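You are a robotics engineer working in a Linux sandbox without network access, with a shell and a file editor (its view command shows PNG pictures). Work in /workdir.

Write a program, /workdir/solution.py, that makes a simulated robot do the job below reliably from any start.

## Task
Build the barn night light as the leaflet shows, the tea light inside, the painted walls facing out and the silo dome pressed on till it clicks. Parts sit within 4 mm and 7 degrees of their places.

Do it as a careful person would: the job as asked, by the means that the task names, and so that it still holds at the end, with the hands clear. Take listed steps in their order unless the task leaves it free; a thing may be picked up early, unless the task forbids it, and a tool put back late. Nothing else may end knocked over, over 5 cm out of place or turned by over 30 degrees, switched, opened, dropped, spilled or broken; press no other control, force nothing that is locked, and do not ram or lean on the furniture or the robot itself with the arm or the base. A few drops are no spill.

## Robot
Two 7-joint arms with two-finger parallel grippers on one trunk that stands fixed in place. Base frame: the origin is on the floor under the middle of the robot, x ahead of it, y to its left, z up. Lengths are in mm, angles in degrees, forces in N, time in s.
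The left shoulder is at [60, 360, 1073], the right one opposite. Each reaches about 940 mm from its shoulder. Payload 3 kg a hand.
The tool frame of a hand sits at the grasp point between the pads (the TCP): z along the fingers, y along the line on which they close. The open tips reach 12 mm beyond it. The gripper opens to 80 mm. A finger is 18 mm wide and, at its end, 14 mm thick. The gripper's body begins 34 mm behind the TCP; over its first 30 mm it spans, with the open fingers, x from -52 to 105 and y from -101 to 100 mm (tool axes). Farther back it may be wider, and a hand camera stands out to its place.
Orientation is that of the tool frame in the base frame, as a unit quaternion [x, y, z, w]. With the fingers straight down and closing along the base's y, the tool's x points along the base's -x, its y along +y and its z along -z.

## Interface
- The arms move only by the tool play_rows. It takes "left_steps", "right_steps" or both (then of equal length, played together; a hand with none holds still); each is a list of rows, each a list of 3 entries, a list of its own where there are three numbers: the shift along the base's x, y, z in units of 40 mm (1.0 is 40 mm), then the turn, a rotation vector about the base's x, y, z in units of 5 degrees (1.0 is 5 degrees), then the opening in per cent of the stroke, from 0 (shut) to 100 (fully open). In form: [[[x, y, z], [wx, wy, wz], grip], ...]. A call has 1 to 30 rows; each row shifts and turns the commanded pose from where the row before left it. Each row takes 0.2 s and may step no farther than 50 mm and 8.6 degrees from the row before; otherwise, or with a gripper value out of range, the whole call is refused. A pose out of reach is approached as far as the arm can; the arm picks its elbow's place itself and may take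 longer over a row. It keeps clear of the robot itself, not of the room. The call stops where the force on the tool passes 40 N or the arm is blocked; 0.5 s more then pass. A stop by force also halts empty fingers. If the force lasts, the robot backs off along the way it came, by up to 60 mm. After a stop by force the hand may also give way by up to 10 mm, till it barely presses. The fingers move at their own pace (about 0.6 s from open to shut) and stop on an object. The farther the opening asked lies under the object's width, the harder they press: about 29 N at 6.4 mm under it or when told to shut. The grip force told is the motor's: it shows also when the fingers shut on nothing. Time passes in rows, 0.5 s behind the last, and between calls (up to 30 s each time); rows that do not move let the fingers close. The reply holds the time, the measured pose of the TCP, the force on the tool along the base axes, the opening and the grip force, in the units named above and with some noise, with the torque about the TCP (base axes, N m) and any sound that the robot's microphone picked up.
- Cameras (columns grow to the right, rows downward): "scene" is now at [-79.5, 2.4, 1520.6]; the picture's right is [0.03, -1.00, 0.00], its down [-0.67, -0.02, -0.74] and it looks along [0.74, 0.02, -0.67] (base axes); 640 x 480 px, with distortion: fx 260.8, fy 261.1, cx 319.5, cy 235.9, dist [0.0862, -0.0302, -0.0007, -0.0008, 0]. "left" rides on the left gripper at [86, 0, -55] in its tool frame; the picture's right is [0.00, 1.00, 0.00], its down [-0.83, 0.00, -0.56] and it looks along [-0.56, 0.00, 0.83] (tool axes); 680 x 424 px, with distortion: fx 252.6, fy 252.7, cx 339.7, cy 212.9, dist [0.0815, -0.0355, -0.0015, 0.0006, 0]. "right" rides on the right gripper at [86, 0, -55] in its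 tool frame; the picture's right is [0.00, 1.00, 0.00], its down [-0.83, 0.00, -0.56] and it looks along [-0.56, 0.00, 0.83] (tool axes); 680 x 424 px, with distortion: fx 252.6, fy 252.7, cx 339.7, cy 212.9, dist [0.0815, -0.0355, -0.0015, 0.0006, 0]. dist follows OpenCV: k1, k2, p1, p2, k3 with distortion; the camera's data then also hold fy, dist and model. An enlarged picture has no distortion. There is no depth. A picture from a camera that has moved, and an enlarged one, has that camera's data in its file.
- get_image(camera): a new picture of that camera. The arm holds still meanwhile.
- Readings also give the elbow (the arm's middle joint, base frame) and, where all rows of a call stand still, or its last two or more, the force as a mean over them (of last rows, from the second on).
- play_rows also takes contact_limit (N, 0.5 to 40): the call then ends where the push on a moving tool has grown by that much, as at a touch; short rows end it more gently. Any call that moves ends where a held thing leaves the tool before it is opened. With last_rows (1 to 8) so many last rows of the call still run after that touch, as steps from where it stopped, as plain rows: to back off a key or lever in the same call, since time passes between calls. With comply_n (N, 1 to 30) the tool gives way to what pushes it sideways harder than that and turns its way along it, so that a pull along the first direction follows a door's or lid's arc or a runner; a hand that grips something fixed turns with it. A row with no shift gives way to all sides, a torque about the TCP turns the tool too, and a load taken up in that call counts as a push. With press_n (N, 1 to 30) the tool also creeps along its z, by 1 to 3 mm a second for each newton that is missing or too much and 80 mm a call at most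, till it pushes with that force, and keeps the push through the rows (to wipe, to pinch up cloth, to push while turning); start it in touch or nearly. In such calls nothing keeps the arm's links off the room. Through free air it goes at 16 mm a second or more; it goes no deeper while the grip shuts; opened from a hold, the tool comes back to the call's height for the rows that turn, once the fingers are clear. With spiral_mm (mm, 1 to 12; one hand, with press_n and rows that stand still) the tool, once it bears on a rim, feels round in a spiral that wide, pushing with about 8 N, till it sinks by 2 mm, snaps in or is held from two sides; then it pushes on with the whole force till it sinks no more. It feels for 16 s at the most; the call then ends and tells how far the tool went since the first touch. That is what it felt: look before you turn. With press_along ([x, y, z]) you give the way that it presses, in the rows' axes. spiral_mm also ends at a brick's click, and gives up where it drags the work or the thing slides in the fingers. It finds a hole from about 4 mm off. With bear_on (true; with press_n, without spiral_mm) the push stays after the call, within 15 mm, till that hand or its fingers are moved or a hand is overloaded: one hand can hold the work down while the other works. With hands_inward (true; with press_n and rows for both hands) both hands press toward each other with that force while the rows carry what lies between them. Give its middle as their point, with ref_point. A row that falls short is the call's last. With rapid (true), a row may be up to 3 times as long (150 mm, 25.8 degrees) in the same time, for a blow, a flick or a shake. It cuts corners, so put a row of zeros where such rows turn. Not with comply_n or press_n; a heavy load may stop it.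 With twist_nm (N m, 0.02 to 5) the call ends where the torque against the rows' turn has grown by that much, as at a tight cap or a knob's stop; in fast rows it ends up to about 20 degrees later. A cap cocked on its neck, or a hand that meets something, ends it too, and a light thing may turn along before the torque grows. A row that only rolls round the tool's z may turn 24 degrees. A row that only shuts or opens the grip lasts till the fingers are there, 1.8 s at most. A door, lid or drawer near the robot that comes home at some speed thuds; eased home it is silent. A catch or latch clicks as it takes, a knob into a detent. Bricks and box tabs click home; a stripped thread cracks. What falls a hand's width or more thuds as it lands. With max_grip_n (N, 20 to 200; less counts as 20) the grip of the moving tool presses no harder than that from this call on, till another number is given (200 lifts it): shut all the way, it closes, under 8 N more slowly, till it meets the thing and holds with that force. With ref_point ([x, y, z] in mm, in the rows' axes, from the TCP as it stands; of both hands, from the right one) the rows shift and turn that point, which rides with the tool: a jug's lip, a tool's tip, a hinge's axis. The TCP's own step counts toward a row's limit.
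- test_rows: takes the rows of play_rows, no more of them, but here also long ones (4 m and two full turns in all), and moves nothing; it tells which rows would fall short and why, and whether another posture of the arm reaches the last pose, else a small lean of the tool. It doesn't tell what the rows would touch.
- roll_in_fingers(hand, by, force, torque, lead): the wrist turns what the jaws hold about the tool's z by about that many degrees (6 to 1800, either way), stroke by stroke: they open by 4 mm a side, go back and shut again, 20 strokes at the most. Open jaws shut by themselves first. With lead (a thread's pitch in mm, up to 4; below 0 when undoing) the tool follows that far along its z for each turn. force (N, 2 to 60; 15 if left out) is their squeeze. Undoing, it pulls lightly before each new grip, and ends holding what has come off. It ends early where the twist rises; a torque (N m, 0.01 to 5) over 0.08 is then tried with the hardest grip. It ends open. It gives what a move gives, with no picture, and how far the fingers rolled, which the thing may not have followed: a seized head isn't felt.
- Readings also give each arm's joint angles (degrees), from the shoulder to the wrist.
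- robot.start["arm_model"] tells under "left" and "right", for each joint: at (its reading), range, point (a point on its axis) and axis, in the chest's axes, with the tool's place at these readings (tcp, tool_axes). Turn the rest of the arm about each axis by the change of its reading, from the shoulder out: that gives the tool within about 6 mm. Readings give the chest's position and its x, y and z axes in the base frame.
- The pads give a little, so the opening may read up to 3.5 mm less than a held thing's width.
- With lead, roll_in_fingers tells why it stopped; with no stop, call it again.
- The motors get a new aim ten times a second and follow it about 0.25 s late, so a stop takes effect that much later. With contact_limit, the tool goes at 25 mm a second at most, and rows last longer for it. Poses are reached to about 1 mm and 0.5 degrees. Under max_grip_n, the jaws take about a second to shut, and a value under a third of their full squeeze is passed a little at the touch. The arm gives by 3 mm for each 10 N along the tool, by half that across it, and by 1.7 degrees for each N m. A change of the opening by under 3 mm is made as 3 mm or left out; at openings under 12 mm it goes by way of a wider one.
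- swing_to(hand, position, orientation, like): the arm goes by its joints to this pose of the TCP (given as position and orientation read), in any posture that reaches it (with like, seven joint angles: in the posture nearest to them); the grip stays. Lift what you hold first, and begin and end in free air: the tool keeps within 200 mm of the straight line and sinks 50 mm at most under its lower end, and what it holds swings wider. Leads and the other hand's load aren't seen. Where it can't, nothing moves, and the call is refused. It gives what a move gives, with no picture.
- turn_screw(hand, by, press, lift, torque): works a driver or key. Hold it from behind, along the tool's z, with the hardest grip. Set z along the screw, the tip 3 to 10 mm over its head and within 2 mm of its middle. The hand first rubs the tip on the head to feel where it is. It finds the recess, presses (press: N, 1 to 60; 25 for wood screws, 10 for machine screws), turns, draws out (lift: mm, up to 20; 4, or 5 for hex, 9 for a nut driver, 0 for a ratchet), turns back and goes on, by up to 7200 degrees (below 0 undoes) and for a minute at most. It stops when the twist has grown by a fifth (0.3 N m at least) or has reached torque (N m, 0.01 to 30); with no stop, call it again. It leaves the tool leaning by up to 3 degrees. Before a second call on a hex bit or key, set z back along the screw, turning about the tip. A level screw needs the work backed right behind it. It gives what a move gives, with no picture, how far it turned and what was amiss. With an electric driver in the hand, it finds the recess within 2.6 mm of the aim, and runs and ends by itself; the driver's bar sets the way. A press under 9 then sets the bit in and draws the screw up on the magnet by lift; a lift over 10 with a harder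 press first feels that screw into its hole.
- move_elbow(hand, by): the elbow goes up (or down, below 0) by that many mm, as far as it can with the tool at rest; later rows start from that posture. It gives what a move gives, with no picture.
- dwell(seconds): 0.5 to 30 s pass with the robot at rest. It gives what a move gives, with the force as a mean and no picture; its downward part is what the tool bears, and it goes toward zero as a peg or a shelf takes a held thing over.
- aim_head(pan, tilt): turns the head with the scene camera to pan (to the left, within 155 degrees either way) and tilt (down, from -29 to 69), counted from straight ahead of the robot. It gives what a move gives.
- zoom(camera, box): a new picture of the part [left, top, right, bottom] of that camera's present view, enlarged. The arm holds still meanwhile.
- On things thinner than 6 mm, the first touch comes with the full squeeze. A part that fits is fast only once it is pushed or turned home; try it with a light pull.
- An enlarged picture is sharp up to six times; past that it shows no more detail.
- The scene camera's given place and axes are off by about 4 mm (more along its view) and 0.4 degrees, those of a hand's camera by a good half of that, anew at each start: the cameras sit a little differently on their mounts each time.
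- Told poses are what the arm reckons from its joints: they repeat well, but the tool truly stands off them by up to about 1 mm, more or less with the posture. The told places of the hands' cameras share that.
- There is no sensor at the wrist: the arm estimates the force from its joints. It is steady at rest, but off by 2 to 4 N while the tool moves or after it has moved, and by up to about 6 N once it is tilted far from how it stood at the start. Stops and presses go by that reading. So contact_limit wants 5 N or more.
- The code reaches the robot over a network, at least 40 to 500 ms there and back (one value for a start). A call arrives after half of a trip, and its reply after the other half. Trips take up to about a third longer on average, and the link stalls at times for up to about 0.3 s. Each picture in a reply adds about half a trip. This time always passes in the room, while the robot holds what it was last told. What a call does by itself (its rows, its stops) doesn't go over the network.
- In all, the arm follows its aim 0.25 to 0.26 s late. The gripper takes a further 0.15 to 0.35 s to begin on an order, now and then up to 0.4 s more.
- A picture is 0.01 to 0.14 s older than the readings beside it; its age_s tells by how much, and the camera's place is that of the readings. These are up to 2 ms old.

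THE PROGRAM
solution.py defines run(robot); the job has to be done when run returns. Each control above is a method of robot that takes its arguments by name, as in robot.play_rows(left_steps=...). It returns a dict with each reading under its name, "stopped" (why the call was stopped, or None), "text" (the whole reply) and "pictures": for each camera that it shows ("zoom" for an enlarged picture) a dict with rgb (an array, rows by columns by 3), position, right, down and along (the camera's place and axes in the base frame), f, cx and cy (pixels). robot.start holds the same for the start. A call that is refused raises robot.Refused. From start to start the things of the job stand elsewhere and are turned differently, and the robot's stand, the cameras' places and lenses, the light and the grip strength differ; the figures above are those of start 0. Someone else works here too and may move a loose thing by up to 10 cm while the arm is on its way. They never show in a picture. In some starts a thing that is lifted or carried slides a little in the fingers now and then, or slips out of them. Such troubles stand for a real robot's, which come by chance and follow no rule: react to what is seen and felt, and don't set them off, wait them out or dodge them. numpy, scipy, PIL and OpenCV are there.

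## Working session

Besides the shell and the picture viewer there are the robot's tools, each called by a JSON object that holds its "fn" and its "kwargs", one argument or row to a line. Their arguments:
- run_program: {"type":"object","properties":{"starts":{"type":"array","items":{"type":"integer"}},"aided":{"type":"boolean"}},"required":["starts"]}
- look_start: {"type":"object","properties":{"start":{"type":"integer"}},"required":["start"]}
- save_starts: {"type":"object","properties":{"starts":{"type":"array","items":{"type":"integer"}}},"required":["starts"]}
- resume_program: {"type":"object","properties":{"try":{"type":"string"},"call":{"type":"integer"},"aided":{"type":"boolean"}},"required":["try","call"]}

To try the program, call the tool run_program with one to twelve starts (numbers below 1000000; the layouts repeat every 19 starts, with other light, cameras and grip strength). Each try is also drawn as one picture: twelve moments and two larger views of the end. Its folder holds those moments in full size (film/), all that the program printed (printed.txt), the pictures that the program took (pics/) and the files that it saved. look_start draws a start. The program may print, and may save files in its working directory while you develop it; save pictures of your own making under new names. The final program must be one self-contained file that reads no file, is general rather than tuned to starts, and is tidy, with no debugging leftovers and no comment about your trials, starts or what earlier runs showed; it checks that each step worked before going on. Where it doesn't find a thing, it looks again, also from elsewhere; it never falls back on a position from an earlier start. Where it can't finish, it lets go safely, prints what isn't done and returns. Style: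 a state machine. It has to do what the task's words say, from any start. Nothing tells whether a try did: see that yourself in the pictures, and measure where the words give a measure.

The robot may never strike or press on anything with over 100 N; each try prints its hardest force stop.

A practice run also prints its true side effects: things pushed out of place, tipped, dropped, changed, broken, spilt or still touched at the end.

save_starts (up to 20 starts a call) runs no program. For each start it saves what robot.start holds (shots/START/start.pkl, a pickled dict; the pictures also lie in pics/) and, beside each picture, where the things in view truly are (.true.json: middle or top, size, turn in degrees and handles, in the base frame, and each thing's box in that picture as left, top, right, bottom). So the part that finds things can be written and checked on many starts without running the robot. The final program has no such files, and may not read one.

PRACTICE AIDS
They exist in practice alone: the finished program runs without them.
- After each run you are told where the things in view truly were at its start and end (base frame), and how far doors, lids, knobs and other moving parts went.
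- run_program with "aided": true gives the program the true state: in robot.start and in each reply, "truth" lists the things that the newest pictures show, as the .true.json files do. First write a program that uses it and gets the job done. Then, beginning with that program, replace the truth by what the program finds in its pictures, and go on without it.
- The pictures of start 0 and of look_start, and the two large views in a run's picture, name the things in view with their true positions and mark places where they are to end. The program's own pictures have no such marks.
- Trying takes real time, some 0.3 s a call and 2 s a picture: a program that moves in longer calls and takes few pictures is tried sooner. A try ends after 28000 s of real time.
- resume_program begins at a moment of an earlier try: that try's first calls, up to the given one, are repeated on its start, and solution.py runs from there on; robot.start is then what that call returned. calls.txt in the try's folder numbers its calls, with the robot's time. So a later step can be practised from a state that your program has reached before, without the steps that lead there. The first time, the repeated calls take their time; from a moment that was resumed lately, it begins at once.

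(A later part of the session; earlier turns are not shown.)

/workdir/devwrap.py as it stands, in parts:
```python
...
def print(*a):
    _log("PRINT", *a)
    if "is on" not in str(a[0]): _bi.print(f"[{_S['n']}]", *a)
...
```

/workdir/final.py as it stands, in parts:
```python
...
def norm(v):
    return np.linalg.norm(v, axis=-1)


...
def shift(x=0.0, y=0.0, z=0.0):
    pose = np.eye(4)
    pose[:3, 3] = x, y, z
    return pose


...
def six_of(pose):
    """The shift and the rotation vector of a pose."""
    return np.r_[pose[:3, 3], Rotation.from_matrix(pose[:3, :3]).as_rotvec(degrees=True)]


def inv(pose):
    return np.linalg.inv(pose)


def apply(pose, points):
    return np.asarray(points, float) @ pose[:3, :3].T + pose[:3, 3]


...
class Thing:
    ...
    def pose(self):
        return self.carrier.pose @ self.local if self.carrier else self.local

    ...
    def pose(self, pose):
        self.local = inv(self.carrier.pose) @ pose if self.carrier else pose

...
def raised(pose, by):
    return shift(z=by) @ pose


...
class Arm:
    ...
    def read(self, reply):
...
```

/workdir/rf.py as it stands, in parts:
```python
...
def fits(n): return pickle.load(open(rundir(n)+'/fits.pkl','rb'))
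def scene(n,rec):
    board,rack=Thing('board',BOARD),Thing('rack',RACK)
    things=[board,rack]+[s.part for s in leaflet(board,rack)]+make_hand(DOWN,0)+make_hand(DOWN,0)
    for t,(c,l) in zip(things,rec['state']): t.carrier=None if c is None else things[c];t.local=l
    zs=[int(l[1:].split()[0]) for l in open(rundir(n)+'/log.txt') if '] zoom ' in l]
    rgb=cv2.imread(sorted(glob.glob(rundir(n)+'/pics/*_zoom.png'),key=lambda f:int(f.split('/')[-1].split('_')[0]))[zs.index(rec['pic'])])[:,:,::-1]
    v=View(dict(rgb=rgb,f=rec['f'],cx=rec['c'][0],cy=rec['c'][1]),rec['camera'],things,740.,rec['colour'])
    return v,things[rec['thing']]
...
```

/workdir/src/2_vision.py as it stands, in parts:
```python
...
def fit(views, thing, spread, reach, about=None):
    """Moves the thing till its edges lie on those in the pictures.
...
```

View /workdir/m.png

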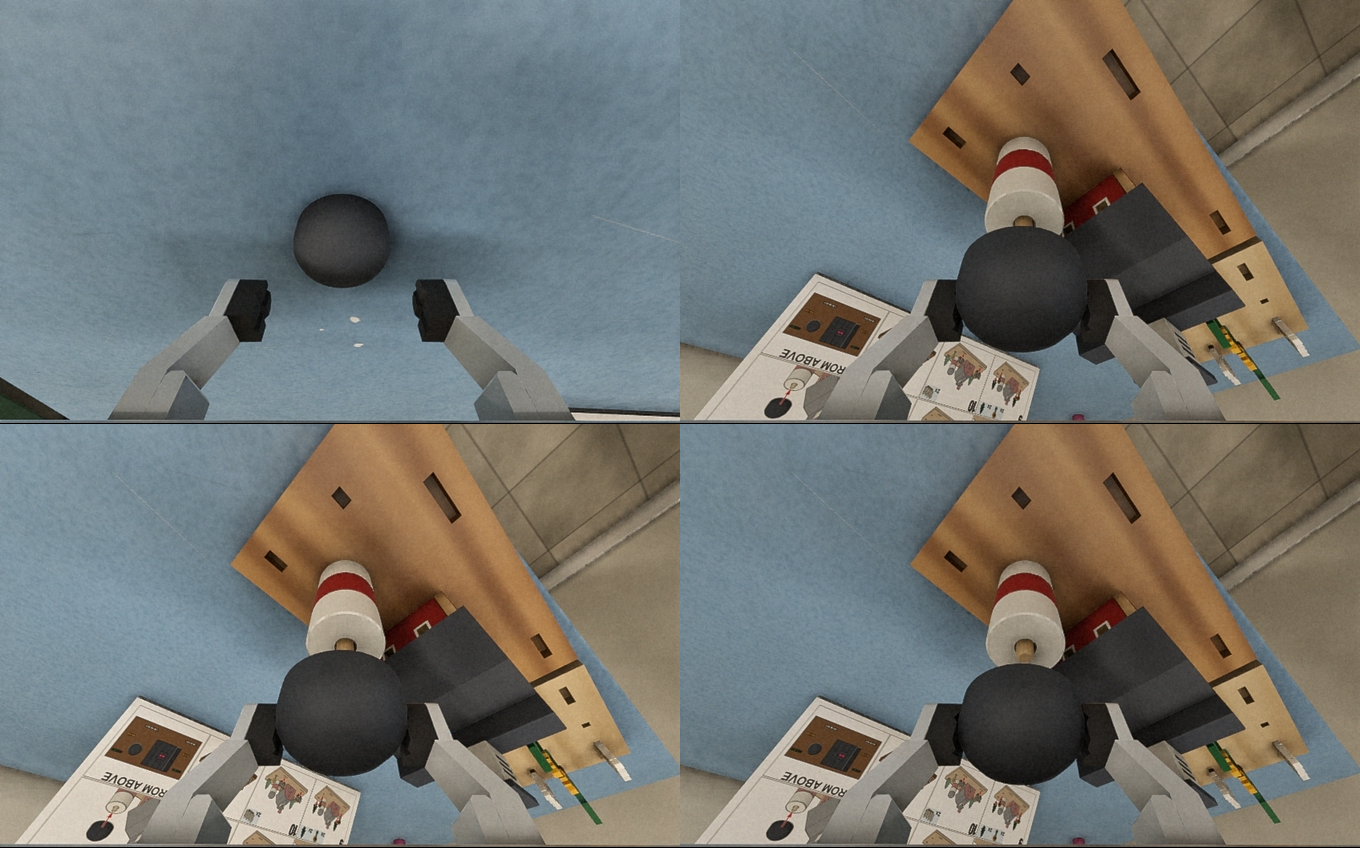

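```bash
cd /workdir; export OMP_NUM_THREADS=1; cat > lu.py <<'E'
# in-hand fits (line_up) with low share / sag / retries in natural runs
import glob,re,sys
for d in sorted(sum((glob.glob(f'keep/{r}_*') for r in sys.argv[1:]),[])):
    try: L=open(d+'/log.txt').read().splitlines()
    except: continue
    st=None;cur=None;out=[]
    for l in L:
        m=re.match(r'\[(\d+) \d+\] == (\w+) ?(.*)',l)
        if m:
            st=m[2]
            if st=='insert':
                if cur is None: cur=dict(call=m[1],name=m[3],n=0,sh={},sag='')
                cur['n']+=1
            elif cur:
                sh=[max(v) for v in cur['sh'].values()]
                if cur['n']>1 or cur['sag'] or (sh and max(sh)<0.7): out.append(f"{cur['call']} {cur['name']} x{cur['n']} {sh[:3]} {cur['sag']}")
                cur=None
        m=re.match(r'\[(\d+) \d+\] +fit#(\d+) (.*?) (\d\.\d+)/',l)
        if m and cur and m[3] not in('board','rack') and (m[3]==cur['name'] or cur['name'] not in ('cupola','heart')): cur['sh'].setdefault(m[1],[]).append(float(m[4]))
        if 'SAG' in l and cur: cur['sag']=l.split('] ')[1].strip()
    if out: print(d[5:],' | '.join(out))
E
python lu.py 019 021 022 025 026 027 030; cat rf.py; sed -n 1,200p devwrap.py
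```

```text
019_start1 73 front gable x1 [0.57, 0.41]  | 472 left fence x1 [0.71, 0.71] SAG 6.3
019_start13 214 roof x1 [0.9, 0.82] SAG 4.9
019_start2 98 cupola x1 [0.91, 0.92] SAG 8.4 | 268 heart x1 [0.52, 0.64] SAG 2.3 | 403 left sunflower x1 [0.82, 0.87] SAG 6.0
019_start5 38 tea light x1 [0.69, 0.64] 
019_start7 38 tea light x2 [0.6, 0.74, 0.68]  | 117 front gable x1 [0.67, 0.53]  | 149 back gable x1 [0.57, 0.6]  | 415 right sunflower x1 [0.95, 0.93] SAG 1.6
019_start8 74 front gable x1 [0.61, 0.46] SAG 1.8
021_start15 100 cupola x1 [0.86, 0.84] SAG 1.8 | 320 red ring x1 [0.89, 0.92] SAG 3.0
021_start16 38 tea light x1 [0.53, 0.61]  | 283 heart x1 [0.57, 0.88] SAG 2.3 | 387 dome x1 [0.97, 0.95] SAG 5.2 | 455 right pine x2 [0.83, 0.81, 0.82] 
021_start17 38 tea light x1 [0.62] 
021_start18 128 front gable x3 [0.8, 0.79, 0.88] 
026_start33 130 upper white ring x1 [0.5, 0.46]  | 296 heart x1 [0.69, 0.74] SAG 7.2 | 321 lower white ring x1 [0.84, 0.87] SAG 4.6 | 488 left pine x1 [0.84, 0.98] SAG -1.7
026_start35 38 tea light x1 [0.53, 0.6]  | 291 heart x1 [0.3, 0.69] 
026_start36 136 lower white ring x1 [0.36, 0.42] 
026_start39 73 front gable x1 [0.66, 0.53]  | 114 cupola x1 [0.94, 0.93] SAG 4.1
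026_start42 489 right fence x2 [0.68, 0.75, 0.74] 
026_start43 380 left sunflower x3 [0.91, 0.84, 0.87] 
026_start44 427 right pine x2 [0.89, 0.97, 0.98] 
027_start36 136 upper white ring x1 [0.35, 0.48]  | 245 roof x1 [0.91, 0.9] SAG 1.6 | 324 lower white ring x1 [0.53, 0.6] 
027_start38 258 heart x1 [0.5, 0.62]  | 428 right pine x1 [0.65, 0.73] SAG 8.8
027_start40 186 left wall x1 [0.98, 0.99] SAG 2.4 | 408 left sunflower x2 [0.87, 0.87, 0.82]  | 453 right pine x1 [0.87, 0.96] SAG 5.6
027_start45 38 tea light x2 [0.69, 0.78, 0.75]  | 501 right fence x2 [0.71, 0.77, 0.76] 
027_start47 179 right wall x2 [0.91, 0.95, 0.94] 
027_start49 144 lower white ring x1 [0.48, 0.69]  | 430 left sunflower x1 [0.79, 0.84] SAG 12.7
027_start50 98 cupola x1 [0.97, 0.95] SAG 4.7 | 536 left fence x1 [0.71, 0.63] SAG 3.3
027_start53 74 front gable x7 [0.91, 0.82, 0.89]  | 112 front gable x2 [0.69, 0.29, 0.55] SAG 6.3 | 193 back gable x1 [0.69, 0.68]  | 234 right wall x2 [0.93, 0.95, 0.97]  | 446 left sunflower x3 [0.79, 0.89, 0.82] 
030_start78 275 heart x1 [0.43, 0.62] 
030_start80 131 back gable x1 [0.81, 0.81] SAG 8.0 | 453 right pine x1 [0.94, 0.87] SAG 2.1 | 494 left pine x1 [0.95, 0.98] SAG 2.2
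030_start83 519 left fence x1 [0.39, 0.48]  | 787 dome x8 [0.5, 0.48, 0.52] SAG 2.2 | 830 dome x1 [0.44, 0.46] SAG 2.1 | 853 dome x8 [0.18, 0.44, 0.48] SAG 1.9 | 896 dome x1 [0.45, 0.46] SAG 1.9 | 919 dome x8 [0.55, 0.53, 0.57]  | 962 dome x1 [0.45, 0.47]  | 1036 right sunflower x4 [0.73, 0.79, 0.69] SAG 15.2
030_start85 153 left wall x2 [0.93, 0.95, 0.97] SAG 3.4
030_start86 147 back gable x1 [0.67, 0.43] 
030_start87 38 tea light x2 [0.78, 0.8, 0.78]  | 259 cupola x1 [0.67, 0.67] 
030_start88 74 front gable x2 [0.97, 0.93, 0.96]  | 454 right pine x2 [0.94, 0.92, 0.98] 
# replay fits of a run:  python rf.py RUN fitno [fitno...]
import sys,pickle,glob,json
from dev import show
exec(compile(open('/workdir/final.py').read(),'final.py','exec'))
np.set_printoptions(suppress=True,precision=2,linewidth=200)
def rundir(n):
    n=str(n)
    return sorted(glob.glob('/workdir/keep/%03d_*'%int(n) if n.isdigit() else '/workdir/keep/%03d_start%s'%(int(n.split('_')[0]),n.split('_')[1])))[0]
def fits(n): return pickle.load(open(rundir(n)+'/fits.pkl','rb'))
def scene(n,rec):
    board,rack=Thing('board',BOARD),Thing('rack',RACK)
    things=[board,rack]+[s.part for s in leaflet(board,rack)]+make_hand(DOWN,0)+make_hand(DOWN,0)
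    for t,(c,l) in zip(things,rec['state']): t.carrier=None if c is None else things[c];t.local=l
    zs=[int(l[1:].split()[0]) for l in open(rundir(n)+'/log.txt') if '] zoom ' in l]
    rgb=cv2.imread(sorted(glob.glob(rundir(n)+'/pics/*_zoom.png'),key=lambda f:int(f.split('/')[-1].split('_')[0]))[zs.index(rec['pic'])])[:,:,::-1]
    v=View(dict(rgb=rgb,f=rec['f'],cx=rec['c'][0],cy=rec['c'][1]),rec['camera'],things,740.,rec['colour'])
    return v,things[rec['thing']]
def draw(v,things,s=2,crop=None,faint=False):
    im=cv2.resize(v.rgb.astype(np.uint8),None,fx=s,fy=s,interpolation=cv2.INTER_CUBIC)
    P,n,st=v.edges(things,faint)
    if len(P):
        o=v.offsets(P,n,st,1.0);px=v.project(P);tol=np.maximum(.5*v.focal/norm(P-v.eye),.9)
        for q,d,t in zip(px,o,tol):
            cv2.circle(im,tuple(np.round(((q+.5)*s-.5)*16).astype(int)),18,(0,255,0) if abs(d)<t else (255,255,0) if np.isfinite(d) else (255,0,255),-1,cv2.LINE_AA,4)
        if crop:
            a=np.maximum((px.min(0)-crop)*s,0).astype(int);b=((px.max(0)+crop)*s).astype(int);im=im[a[1]:b[1],a[0]:b[0]]
    return im
def refit(n,k,F=None):
    rec=(F or fits(n))[k];v,t=scene(n,rec);b=t.pose;fr=b if rec['about'] is None else rec['about']
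    m=fit([v],t,rec['spread'],rec['reach'],rec['about'])
    print(k,t.name,'%.2f/%d'%(m.share,m.count),six_of(inv(fr)@t.pose@inv(b)@fr))
    return v,t
def fitsize(im,w=680,h=424):
    s=min(w/im.shape[1],h/im.shape[0]);im=cv2.resize(im,None,fx=s,fy=s,interpolation=cv2.INTER_AREA);o=np.zeros((h,w,3),np.uint8);o[:im.shape[0],:im.shape[1]]=im[:h,:w];return o
if __name__=='__main__':
    ims=[];crop=None if 'full' in sys.argv else 40
    for k in sys.argv[2:]:
        if k.lstrip('-').isdigit():
            v,t=refit(sys.argv[1],int(k));ims.append(fitsize(draw(v,[x for x in v.things if x.known and x.rides_on(t)],2,crop)))
    show(ims,2)


# ======================================================== development logging
import pickle as _pk, time as _time, traceback as _tb, builtins as _bi
np.set_printoptions(suppress=True, precision=2, linewidth=200)
_LOG = open("log.txt", "w"); _FITS = []; _S = dict(n=0, t=0.0, truth=None, pic=0)
def _log(*a): _bi.print(f"[{_S['n']} {_S['t']:.0f}]", *a, file=_LOG, flush=True)
def print(*a):
    _log("PRINT", *a)
    if "is on" not in str(a[0]): _bi.print(f"[{_S['n']}]", *a)
class _Rec:
    def __init__(s, r): s._r = r; s.start = r.start; s.Refused = r.Refused
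    def __getattr__(s, name):
        def call(**k):
            r = getattr(s._r, name)(**k); _S['n'] += 1; _S['t'] = r.get('time', _S['t'])
            if r.get('truth'): _S['truth'] = r['truth']
            if name == 'zoom':
                _S['pic'] = _S['n']; _log('zoom', k['camera'], k['box']); return r
            h = k.get('hand') or ('left' if 'left_steps' in k else 'right')
            odd = {a: b for a, b in r.items() if not a.startswith(('left', 'right', 'time', 'chest', 'head', 'text', 'pict', 'truth', 'stopped'))}
            if odd: _log('  odd', odd)
            rows = k.get(h + '_steps'); d = np.sum([x[0] for x in rows], 0) * 40 if rows else ''
            extra = [l for l in r['text'].split('\n') if l and not l.startswith(('left_', 'right_', 'time', 'chest', 'head')) and 'joints allow' not in l]
            _log(name[:5], h[0], len(rows or []), d, k.get('contact_limit', ''), '->', r[h + '_position'], 'F', r[h + '_wrist_force'], 'o', r[h + '_opening'], 'g', r[h + '_grasp_force'], 'q', np.round(r[h + '_joint angles']).astype(int), ' | '.join(extra)[:260])
            _watch(r, h)
            return r
        return call
_W = {}
def _watch(r, h):
    job = _S.get('job')
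    if not job or not r.get('truth'): return
    arm = getattr(job.bench, h)
    T = shift(*r[h + '_position']); T[:3, :3] = Rotation.from_quat(r[h + '_orientation']).as_matrix()
    for t in job.bench.things:
        if t.carrier is not arm.palm:
            if t.carrier is None or t.carrier.shape is not PALM: _W.pop(t.name, None)
            continue
        c = [q for q in r['truth'] if t.name.split()[-1] in q['name']]
        if not c: continue
        m = apply(T @ t.local, t.shape.middle); q = min(c, key=lambda q: norm(m - q['centre'])); loc = apply(inv(T), q['centre'])
        if t.name not in _W:
            if norm(m - q['centre']) > 30: continue
            _W[t.name] = apply(t.local, t.shape.middle)
        if norm(loc - _W[t.name]) > 2.6 and norm(_W[t.name]) < 90:
            _log('  SLIP', t.name, 'tool-frame', loc - _W[t.name], 'at', q['centre'], 'tilt', q['tilt'], 'yaw', q['yaw']); _W[t.name] = loc
_fit0 = fit
_init0 = View.__init__
def _init(self, *a):
    _init0(self, *a); self.pic = _S['pic']
View.__init__ = _init
def _rec(v, thing, **k):
    idx = {id(t): i for i, t in enumerate(v.things)}
    job = _S.get('job')
    if job: idx.update({id(job.bench.left.palm): len(v.things) - 6, id(job.bench.right.palm): len(v.things) - 3})
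    return dict(pic=v.pic, camera=v.camera, f=v.focal, c=v.centre, colour=np.array(v.table_colour), thing=idx.get(id(thing)), truth=_S['truth'],
                state=[(idx.get(id(t.carrier)), t.local) for t in v.things], **k)
def _err(thing, within=12):
    err = ''
    for t in _S['truth'] or []:
        d = thing.middle() - t['centre']
        if norm(d) < within and thing.name.split()[-1] in t['name']: err = f"true-err {d} {wrap(2 * (yaw_of(thing.pose) - t['yaw'])) / 2:.1f} tilt {t['tilt']}"
    return err
def fit(views, thing, spread, reach, about=None, **k):
    if _S.get('quiet'): return _fit0(views, thing, spread, reach, about, **k)
    rec = _rec(views[0], thing, spread=spread, reach=reach, about=about)
    if len(views) > 1: rec['views'] = [_rec(v, thing) for v in views]
    before = thing.pose; frame = before if about is None else about
    m = _fit0(views, thing, spread, reach, about, **k)
    if (reach == 2.2 and m.share + m.least < 0.95) or (reach == 12 and m.share < 0.45): return m
    _FITS.append(rec)
    _log(f"  fit#{len(_FITS) - 1}", thing.name, f"{m.share:.2f}/{m.count}/{m.least:.2f}", six_of(inv(frame) @ thing.pose @ inv(before) @ frame), '@', thing.pose[:3, 3], f"{yaw_of(thing.pose):.1f}", _err(thing))
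    return m
def _desc(p):
    g = p.grasp; return f"{p.arm.side[0]} w{g.width:.0f} @{np.round(apply(p.hold, (0, 0, 3.5))).astype(int)} z{np.round(p.hold[:3, 2], 1)} c{g.cost:.1f}" + (' > ' + _desc(p.then) if p.then else '')
_best0 = best_fit
def best_fit(views, thing, poses, rounds=0):
    rec = _rec(views[0], thing, poses=poses); rec['views'] = [_rec(v, thing) for v in views]; _FITS.append(rec)
    _S['quiet'] = True; r = _best0(views, thing, poses, rounds)
    p = thing.pose; m = _fit0(views, thing, (0,) * 6, 1); thing.pose = p; _S['quiet'] = False
    tr = [(t['centre'], t['tilt']) for t in _S['truth'] or [] if thing.name.split()[-1] in t['name']]
    _log(f"  best#{len(_FITS) - 1}", thing.name, r, f"{m.share:.2f}/{m.count}", '@', thing.middle(), 'tilt %.0f' % angle(p[:3, 2], UP), _err(thing) or tr, 'off', six_of(inv(poses[0]) @ p) if len(poses) == 15 else '')
    return r
def _wrap(name):
    f = getattr(Job, name)
    def g(self):
        t0 = _time.process_time(); _log('==', name, self.step.part.name if self.step else '')
        if name in ('pick',): _log('  plan', self.arm.side, six_of(self.plan.grasp.pose @ DOWN), self.plan.first, self.plan.last)
        if name in ('pick', 'hand_over') and self.plan.then: _log('  route', _desc(self.plan))
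        if name == 'slide': _log('  SLIDE', self.step.part.name, self.step.part.middle(), 'face %.0f' % angle(self.step.part.pose[:3, 1], UP), 'to', self.step.part.middle() + self.way, self.arm.side, 'lean %.0f' % norm(lean_of(self.step.part.pose @ self.plan.hold)))
        if name == 'drag': _log('  haul', self.haul.base.name, self.haul.way[0], self.haul.way[-1])
        r = f(self)
        if name == 'insert' and self.way_back and abs(self.sag()) > 1.5: _log('  SAG %.1f' % self.sag())
        if _time.process_time() - t0 > 3: _log('  cpu %.1f' % (_time.process_time() - t0))
        return r
    setattr(Job, name, g)
_names = list(vars(Job))
for _n in _names[_names.index('survey'):_names.index('finish') + 1]: _wrap(_n)
def run(robot):
    t0 = _time.time()
    try: _S['job'] = Job(_Rec(robot)); _S['job'].run()
    except Exception: _log(_tb.format_exc()); _bi.print(_tb.format_exc()[-900:])
    _pk.dump(_FITS, open('fits.pkl', 'wb')); _log('real', _time.time() - t0, 'cpu', _time.process_time())
```

```bash
cd /workdir; for d in keep/019* keep/021* keep/025* keep/026* keep/027* keep/028* keep/029* keep/030*; do grep -h "SLIP" $d/log.txt | sed "s|^|${d:6} |; s/tool-frame//; s/  */ /g; s/at \[.*\] tilt/tilt/" ; done | python -c "
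import sys,re
for l in sys.stdin:
    v=[float(x) for x in re.findall(r'\[(.*?)\]',l)[1].split()]
    if max(map(abs,v))<22: print(l.strip().replace('_start','_').replace('SLIP ',''))
" | head -120
```

```text
19_13 [212 423] roof [ 1.15 -0.15 5.69] tilt 0 yaw -107.0
19_2 [95 185] cupola [-2.52 0.52 7.44] tilt 0 yaw -119.0
19_2 [400 792] left sunflower [ 1.51 -0.41 6.54] tilt 0 yaw -97.0
19_7 [37 87] tea light [ 2.17 1.35 -0.81] tilt 1 yaw -103.0
21_17 [40 96] tea light [ 3.62 0.65 20.1 ] tilt 1 yaw 40.0
26_39 [113 228] cupola [-0.39 -0.87 4.23] tilt 0 yaw -90.0
26_39 [510 1158] left sunflower [-1.08 -0.63 4.5 ] tilt 63 yaw 90.0
26_39 [662 1519] left pine [10.17 0.09 10.82] tilt 111 yaw 129.0
26_40 [79 202] tea light [ -3.54 -0.65 -11.97] tilt 1 yaw -157.0
26_40 [272 617] roof [ 5.48 1.14 12.59] tilt 0 yaw -77.0
26_40 [273 619] roof [ 1. -0.16 3.25] tilt 0 yaw -77.0
27_36 [275 549] cupola [ 2.67 -0.59 -1.16] tilt 1 yaw -107.0
27_40 [186 396] left wall [ 0.43 -0.28 3.42] tilt 0 yaw 178.0
27_40 [452 959] right pine [-0.17 0.63 5.13] tilt 0 yaw -92.0
27_45 [36 85] tea light [ 2.63 0.09 -0.83] tilt 0 yaw -64.0
27_45 [81 180] cupola [ 2.6 -0.33 -1.17] tilt 0 yaw -95.0
27_49 [428 927] left sunflower [ 1.43 -0.05 11.82] tilt 2 yaw -102.0
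27_50 [97 232] cupola [0.8 0.27 4.13] tilt 1 yaw -90.0
27_50 [306 756] cupola [ 1.59 -0.04 2.85] tilt 1 yaw -90.0
28_54 [123 259] cupola [ 0.84 -0.21 3.84] tilt 1 yaw -90.0
28_54 [226 516] back gable [-0.73 0.32 3.13] tilt 55 yaw 173.0
28_54 [511 1670] right wall [-0.77 0.31 5.62] tilt 3 yaw -3.0
28_54 [613 1941] heart [ 3.24 -0.23 -0.23] tilt 85 yaw -88.0
28_54 [629 1987] heart [0.02 0.34 3.33] tilt 1 yaw -92.0
28_54 [859 2511] right sunflower [19.66 -0.39 16.34] tilt 3 yaw -88.0
28_54 [1181 3749] right fence [-12.27 0.36 -8.02] tilt 0 yaw -93.0
28_55 [442 1006] heart [ 11.91 -0.12 -15.84] tilt 67 yaw -2.0
28_55 [459 1050] heart [-9.61 0.21 20.6 ] tilt 1 yaw 74.0
28_55 [654 1466] right sunflower [7.11 0.18 1.69] tilt 0 yaw -106.0
28_56 [799 2327] left pine [-8.92 -0.19 10.88] tilt 60 yaw 90.0
28_57 [40 90] tea light [ 2.39 0.24 -1.41] tilt 0 yaw -13.0
28_57 [169 455] front gable [-11.11 -0.21 -16.63] tilt 9 yaw -112.0
28_57 [446 1151] heart [9.73 0.29 8.29] tilt 0 yaw -98.0
28_58 [498 1516] cupola [3.01 0.12 3.99] tilt 0 yaw -96.0
28_58 [558 1667] heart [14.51 -0.47 6.24] tilt 1 yaw -96.0
28_58 [676 1927] upper white ring [-3.71 0.25 9.04] tilt 1 yaw -101.0
28_58 [1011 2886] left sunflower [-14.16 -0.31 -0.07] tilt 0 yaw -94.0
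28_58 [1030 2923] right sunflower [ 4.49 -0.13 -0.84] tilt 9 yaw -74.0
28_58 [1354 3904] right fence [-8.83 -0.23 7.87] tilt 0 yaw -96.0
28_60 [633 1470] right sunflower [-4.06 -0.01 -1.67] tilt 0 yaw 90.0
28_60 [648 1512] right sunflower [16.15 -0.1 17.15] tilt 10 yaw -97.0
28_60 [764 1815] left pine [-9.34 -0.24 13.25] tilt 111 yaw 50.0
28_61 [304 667] cupola [-1.31 0.73 2.42] tilt 0 yaw -90.0
28_61 [334 748] cupola [-1.33 -0.37 -7.59] tilt 79 yaw -145.0
28_61 [361 818] cupola [4.19 0.78 2.04] tilt 1 yaw -86.0
28_61 [710 1644] left fence [ 9.5 -1.58 10.81] tilt 134 yaw 0.0
28_61 [725 1690] left fence [ 1.16 1.49 -2.33] tilt 1 yaw -84.0
28_61 [788 1862] right fence [0.07 0.48 4.95] tilt 0 yaw -85.0
28_62 [233 588] left wall [13.7 -0.64 -3.96] tilt 0 yaw 159.0
28_62 [324 855] right wall [-20.52 4.83 9.05] tilt 68 yaw 90.0
28_62 [338 896] right wall [-15.43 -0.24 17.23] tilt 3 yaw -22.0
28_62 [473 1227] cupola [-1.18 -0.36 4.04] tilt 1 yaw -112.0
28_62 [701 1754] right sunflower [-2.35 0.1 11.69] tilt 0 yaw -90.0
28_62 [775 2020] right sunflower [ 0.37 -2.82 0.92] tilt 75 yaw 59.0
28_62 [800 2094] right sunflower [-12.53 2.75 -17.96] tilt 73 yaw -5.0
28_62 [864 2291] right sunflower [-17.1 0.75 -6.36] tilt 0 yaw -111.0
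28_63 [398 892] upper white ring [-0.06 -0.8 4.93] tilt 0 yaw -104.0
28_63 [500 1180] left sunflower [-16.58 -12.61 15.25] tilt 76 yaw -90.0
28_63 [516 1225] left sunflower [10.14 0.48 -7.18] tilt 0 yaw -89.0
28_63 [577 1375] right pine [-0.82 -0.04 4.25] tilt 0 yaw -91.0
28_63 [944 2834] right fence [10.05 0.7 10.33] tilt 2 yaw -88.0
28_64 [312 689] right wall [-0.57 -0.62 13.81] tilt 1 yaw -101.0
28_64 [731 1682] right pine [-1.15 -0.57 2.33] tilt 84 yaw -114.0
28_64 [761 1756] right pine [0.09 0.51 4.6 ] tilt 0 yaw -99.0
28_64 [828 1940] left pine [-10.37 -0.55 13.94] tilt 60 yaw 90.0
28_64 [946 2261] left fence [ 0.88 -0.33 19.45] tilt 2 yaw -99.0
28_64 [997 2377] right fence [ 0.69 -0.45 7.81] tilt 0 yaw -99.0
28_65 [35 83] tea light [ 3.27 0.39 -0.14] tilt 0 yaw -110.0
28_65 [307 908] right wall [ 2.07 1.51 -1.16] tilt 45 yaw -179.0
28_65 [779 2295] right sunflower [ 2.67 0.76 -1.06] tilt 90 yaw -104.0
28_65 [860 2539] right pine [ 2.59 0.93 -1.24] tilt 44 yaw 171.0
28_65 [921 2696] left pine [ 2.54 -0.29 -0.76] tilt 14 yaw -97.0
29_66 [204 508] left wall [-0.75 -0.75 7.71] tilt 0 yaw 173.0
29_66 [313 873] right wall [-19.36 -3.24 1.83] tilt 3 yaw -7.0
29_66 [590 1587] lower white ring [ 2.56 -0.05 6.28] tilt 180 yaw 40.0
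29_67 [353 898] right wall [ 1.98 -0.09 2.06] tilt 5 yaw -12.0
29_67 [359 912] right wall [ 1.03 -2.77 0.36] tilt 10 yaw -32.0
29_67 [416 1101] right wall [-18.71 -4.28 2.19] tilt 3 yaw -31.0
29_67 [495 1262] heart [0.35 0.53 3.74] tilt 1 yaw -121.0
29_67 [777 1941] right pine [ 6.77 -0.24 7.8 ] tilt 0 yaw -121.0
29_68 [465 1915] left wall [2.41 0.13 8.66] tilt 1 yaw -103.0
29_68 [497 2006] left wall [ 21.81 -0.22 -15.52] tilt 180 yaw -3.0
29_68 [529 2106] left wall [11.35 0.81 -7.39] tilt 139 yaw -2.0
29_68 [537 2137] left wall [ 4.15 -0.31 -4.91] tilt 123 yaw -2.0
29_68 [1216 4637] right sunflower [-3.69 8.32 6.16] tilt 122 yaw 61.0
29_68 [1257 4780] right sunflower [1.51 0.33 2.55] tilt 88 yaw 108.0
29_68 [1274 4825] right sunflower [-7.22 12. 10.22] tilt 77 yaw 90.0
29_68 [1290 4867] right sunflower [12.72 0. -0.4 ] tilt 0 yaw 90.0
29_68 [1464 5359] left pine [8.25 0.42 9.64] tilt 110 yaw -50.0
29_68 [1554 5620] left fence [-8.7 0.05 3.85] tilt 67 yaw -90.0
29_68 [1570 5663] left fence [10.42 0.4 -1.81] tilt 0 yaw -91.0
29_69 [237 542] right wall [1.2 0.89 8.8 ] tilt 0 yaw -90.0
29_69 [270 642] right wall [14.47 0.11 -7.91] tilt 177 yaw -180.0
29_69 [787 2292] left sunflower [ 19.22 -0.11 -17.25] tilt 73 yaw 167.0
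29_70 [290 853] left wall [ 1. -0.6 8.7] tilt 0 yaw -85.0
29_70 [322 946] left wall [ 21.5 0.5 -15.62] tilt 180 yaw -3.0
29_70 [385 1137] right wall [-4.55 0.01 13.4 ] tilt 90 yaw -109.0
29_70 [1085 3685] left pine [19.37 -0.14 21.29] tilt 0 yaw 87.0
29_70 [1106 3730] left fence [ 0.79 -0.38 9.99] tilt 0 yaw -85.0
29_70 [1159 3905] left fence [10.45 -0.18 -0.65] tilt 1 yaw -93.0
29_71 [167 474] front gable [ 0.54 -0.4 3.76] tilt 82 yaw -69.0
29_71 [213 594] front gable [ 9.63 -0.44 1.2 ] tilt 0 yaw -78.0
29_71 [393 1048] left wall [-2.56 -1.54 -5.09] tilt 0 yaw 177.0
29_71 [480 1280] right wall [-13.34 -2.29 5.49] tilt 3 yaw -3.0
29_71 [766 2008] left sunflower [-19.54 -13.26 15.87] tilt 75 yaw -89.0
29_71 [782 2053] left sunflower [10.53 0.66 -5.04] tilt 0 yaw -93.0
29_71 [935 2413] right fence [1.68 0.14 2.38] tilt 90 yaw -97.0
29_71 [958 2478] right fence [13.91 -0.28 17.18] tilt 62 yaw -6.0
29_72 [233 859] front gable [-0.6 -0.23 3.32] tilt 52 yaw -15.0
29_72 [364 1178] left wall [ 2.29 -0.17 9.31] tilt 1 yaw -112.0
29_72 [1158 3900] left pine [-10.43 0.52 12.84] tilt 60 yaw -90.0
29_73 [69 161] tea light [-2.07 1.2 -1.43] tilt 1 yaw -57.0
29_73 [234 557] lower white ring [-1.83 4.41 16.08] tilt 0 yaw -117.0
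29_73 [368 1048] left wall [14.82 0.18 9.89] tilt 0 yaw 177.0
29_73 [712 1976] left sunflower [-0.55 -0.64 -2.49] tilt 0 yaw -80.0
29_73 [791 2207] right sunflower [6.96 0.16 3.56] tilt 68 yaw -131.0
29_73 [871 2445] right sunflower [-17.46 -0.45 -4.93] tilt 0 yaw -93.0
29_73 [1103 3228] left fence [-15.56 -0.06 16.33] tilt 62 yaw 4.0
29_73 [1104 3232] left fence [1.53 0.17 2.58] tilt 3 yaw -93.0
29_74 [543 1467] heart [19. -0.11 6.64] tilt 2 yaw -106.0grep: keep/025*/log.txt: No such file or directory
Exception ignored on flushing sys.stdout:
BrokenPipeError: [Errno 32] Broken pipe
```

```bash
cd /workdir; export OMP_NUM_THREADS=1; sed -n '/^def fit(/,/^def lookalikes/p' src/2_vision.py; cat > tu.py <<'E'
# line_up replay with sideways starts
from rf import *
import re,multiprocessing as mp,time
cv2.setNumThreads(1)
def one(n):
    F=fits(n);out=[];prev=None
    for k,rec in enumerate(F):
        if rec.get('reach')!=3 or tuple(rec['spread'])!=(0.4,0.5,0.4,0.2,0.4,0.2): continue
        if prev and prev[0]==rec['thing'] and rec['pic']-prev[1]<6: prev=rec['thing'],rec['pic'];continue
        prev=rec['thing'],rec['pic']
        v,part=scene(n,rec);held=part.pose;U=rec['about'];R={}
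        for x in (0,-3,3,-6,6):
            for z in range(0,25,3):
                part.pose=shift(*x*U[:3,0])@raised(held,-z);s=bool(x or z)
                m=fit([v],part,(1.2 if x else .4,.5,1.2 if s else .4,.2,.4,.2),2.2 if s else 3,U)
                R[x,z]=((m.share+m.least)/2,m.count,six_of(inv(U)@part.pose@inv(held)@U))
        tr=[U[:3,:3].T@(t['centre']-apply(held,part.shape.middle)) for t in rec['truth'] or [] if part.name.split()[-1] in t['name']]
        tr=min(tr,key=norm) if tr else None
        out.append((n,k,rec['pic'],part.name,R,tr if tr is not None and norm(tr)<30 else None))
    return out
if __name__=='__main__':
    ns=[re.sub(r'.*/0(\d+)_start',r'\1_',d) for r in sys.argv[1:] for d in sorted(glob.glob(f'keep/{r}_*'))]
    with mp.Pool(2) as P: res=sum(P.map(one,ns,1),[])
    pickle.dump(res,open('data/tu.pkl','wb'));print(len(res))
E
time python tu.py 026 027 030
```

```text
def fit(views, thing, spread, reach, about=None):
    """Moves the thing till its edges lie on those in the pictures.

    `spread` is the doubt about each of the three shifts and turns, in the
    frame `about` (by default the thing's own); `reach` is how far to search.
    """
    about = thing.pose if about is None else about
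    start, spread, six = inv(about) @ thing.pose, np.array(spread, float), np.zeros(6)
    group = [t for t in views[0].things if t.rides_on(thing)]
    reaches = [reach * 0.6 ** k for k in range(8) if reach * 0.6 ** k > 1.3]
    for reach in reaches[:1] + reaches + [1.0]:
        nudges = [about @ motion(six + 0.01 * d) @ inv(about @ motion(six)) for d in np.diag(spread)]
        rows = np.vstack([view.gauge(group, reach, nudges, thing.astray) for view in views])
        found = rows[np.isfinite(rows[:, 2])]
        if len(found) < 8:
            return Match(0.0, len(rows))
        (offsets, scale, lens_error), slopes = found[:, 2:5].T, found[:, 5:] / 0.01
        drift, change = six / np.maximum(spread, 1e-9), np.zeros(6)
        for width in (1.0, 0.6, 0.4, 0.25, 0.2):
            noise = np.maximum(width * reach * scale, 0.45 + lens_error / 2)
            weight = 0.15 / (noise ** 2 + (offsets - slopes @ change) ** 2) * min(reach, 3) ** 2
            change = np.linalg.solve((slopes.T * weight) @ slopes + np.eye(6), (slopes.T * weight) @ offsets - drift)
        six += change * spread
        thing.pose = about @ motion(six) @ start
    leeway = np.maximum((0.5 if len(views) == 1 else 0.9) * scale, 0.9) + lens_error
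    close, normals = found[abs(offsets - slopes @ change) < leeway, :2], rows[:, :2]
    shares = np.linalg.eigvals(np.linalg.solve(normals.T @ normals + np.eye(2), close.T @ close))
    return Match(len(close) / len(rows), len(rows), shares.real.min())


def refine(views, thing, spread, reach, share=0.4):
    """Fits the thing if it shows, and tells whether it does."""
    before = thing.local
    found = fit(views, thing, spread, reach).good(share)
    thing.local = thing.local if found else before
    return found


def best_fit(views, thing, poses, rounds=0):
    """Fits the thing freely from each of the poses and keeps the best. Of equals, the nearest to the first wins.

    Each further round starts from all about the most promising fit that has not had its round yet.
    """
    others = np.array([other.middle() for other in views[0].things if other.known and not other.rides_on(thing)])
    fits, centres, starts = [], [], poses
    while True:
        for thing.pose in starts:
            match = fit(views, thing, (4, 4, 5, 10, 10, 8), 6, shift(*thing.middle()))
            score = (match.share - 0.35) * match.count * (1 - norm(six_of(inv(poses[0]) @ thing.pose)[3:]) / 1800)
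            sunk = thing.corners()[:, 2].min() < views[0].table_height - 5
            if match.count > 4 * thing.shape.radius and norm(others - thing.middle()).min() > 7 and not sunk:
                fits.append((score, match, thing.pose))
        fits.sort(key=lambda trial: -trial[0])
        fresh = [pose for _, _, pose in fits if all(norm(six_of(inv(pose) @ centre)) > 6 for centre in centres)]
        if not fresh or len(centres) == rounds or (fits[0][1].good(0.75) and fresh[0] is not fits[0][2]):
            break
        centres.append(fresh[0])
        starts = lookalikes(thing.shape, fresh[0])
    good = [pose for _, match, pose in fits if match.good(0.6)]
    thing.pose = (good or poses)[0]
    return bool(good)


def tumbles(views, thing, site, on_table):
    """Poses near the site in which a thing that has fallen would account for strange edges."""
    maps = [view.strange_edges() for view in views]
    places = site + np.stack(np.meshgrid(*[np.arange(-180, 181, 2.0)] * 2, 0), -1)[:, :, 0]
    strange, seen = np.zeros((2, *places.shape[:2]))
    for view, edges in zip(views, maps):
        pixels = view.project(places)
        shown = view.shows(pixels) & (on_table(view.on_level(pixels, view.table_height)) > 4)
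        strange += shown * view.sample(cv2.blur(edges.max(0), (3, 3)), pixels)
        seen += shown
    strange = cv2.GaussianBlur(strange / (seen + 0.5), (0, 0), thing.shape.radius / 4)
    seeds = np.argwhere((strange == maximum_filter(strange, 15)) & (strange > 0.01))
    seeds = sorted(seeds, key=lambda seed: -strange[tuple(seed)])
    stride = 1.5 + thing.shape.radius / 25
    shifts = stride * grid(range(-11, 12), range(-11, 12), [0])
    blur = round(stride * views[0].focal / norm(views[0].eye - site)) | 1
    maps = [np.array([cv2.blur(cv2.dilate(m, np.ones((blur, blur))), (blur, blur)) for m in edges]) for edges in maps]
    found = []
    for seed, stance in itertools.product([site] + [places[tuple(s)] for s in seeds[:5]], stances(thing.shape)):
        trials = []
        slabs = [t.shape.distance(apply(inv(t.pose), seed[None]) * (1, 1, 0) - UP * 9) for t in views[0].things[:2]]
        levels = [0] * int(min(slabs) > -8) + [19] * int(min(slabs) < 25)
        for level, yaw in itertools.product(levels, range(0, 360, 12)):
            thing.local = shift(*seed[:2], views[0].table_height + level) @ turn(z=yaw) @ stance
            votes = sum(view.votes(edges, thing, shifts) for view, edges in zip(views, maps))
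            trials.append((votes.max(), yaw, shift(*shifts[votes.argmax()]) @ thing.local))
        trials.sort(key=lambda trial: -trial[0])
        found += trials[:1] + [trial for trial in trials if abs(wrap(trial[1] - trials[0][1])) > 50][:1]
    thing.local = None
    return [pose for _, _, pose in sorted(found, key=lambda trial: -trial[0])]


def stances(shape):
    """The ways in which a shape may come to rest, each with its middle over the origin."""
    if shape in (WHITE_RING, RED_RING):
        tips = [turn(x=tip) for tip in (0, 30, 60, 90)]
    elif shape in ROUND:
        tips = [turn(x=tip) for tip in (0, 30, 90, 135, 180)]
    elif shape in (CUPOLA, ROOF):
        tips = [turn(), turn(x=85), turn(y=85), turn(x=180), turn(y=130)]
    else:
        tips = ([turn(x=tip) for tip in (0, 30, -30, 52, -52, 74, -74, 90, -90, 135, -135, 180)]
                + [turn(y=tip) for tip in (40, -40, 80, -80, 130, -130)]
                + [turn(y=roll) @ turn(x=tip) for roll in (35, -35) for tip in (90, -90)])
    tips = [tip @ shift(*-shape.middle) for tip in tips]
    return [shift(z=-apply(tip, shape.corners)[:, 2].min()) @ tip for tip in tips]


def lookalikes(shape, pose):
664
real	9m26.895s
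user	16m36.104s
sys	0m6.908s
```

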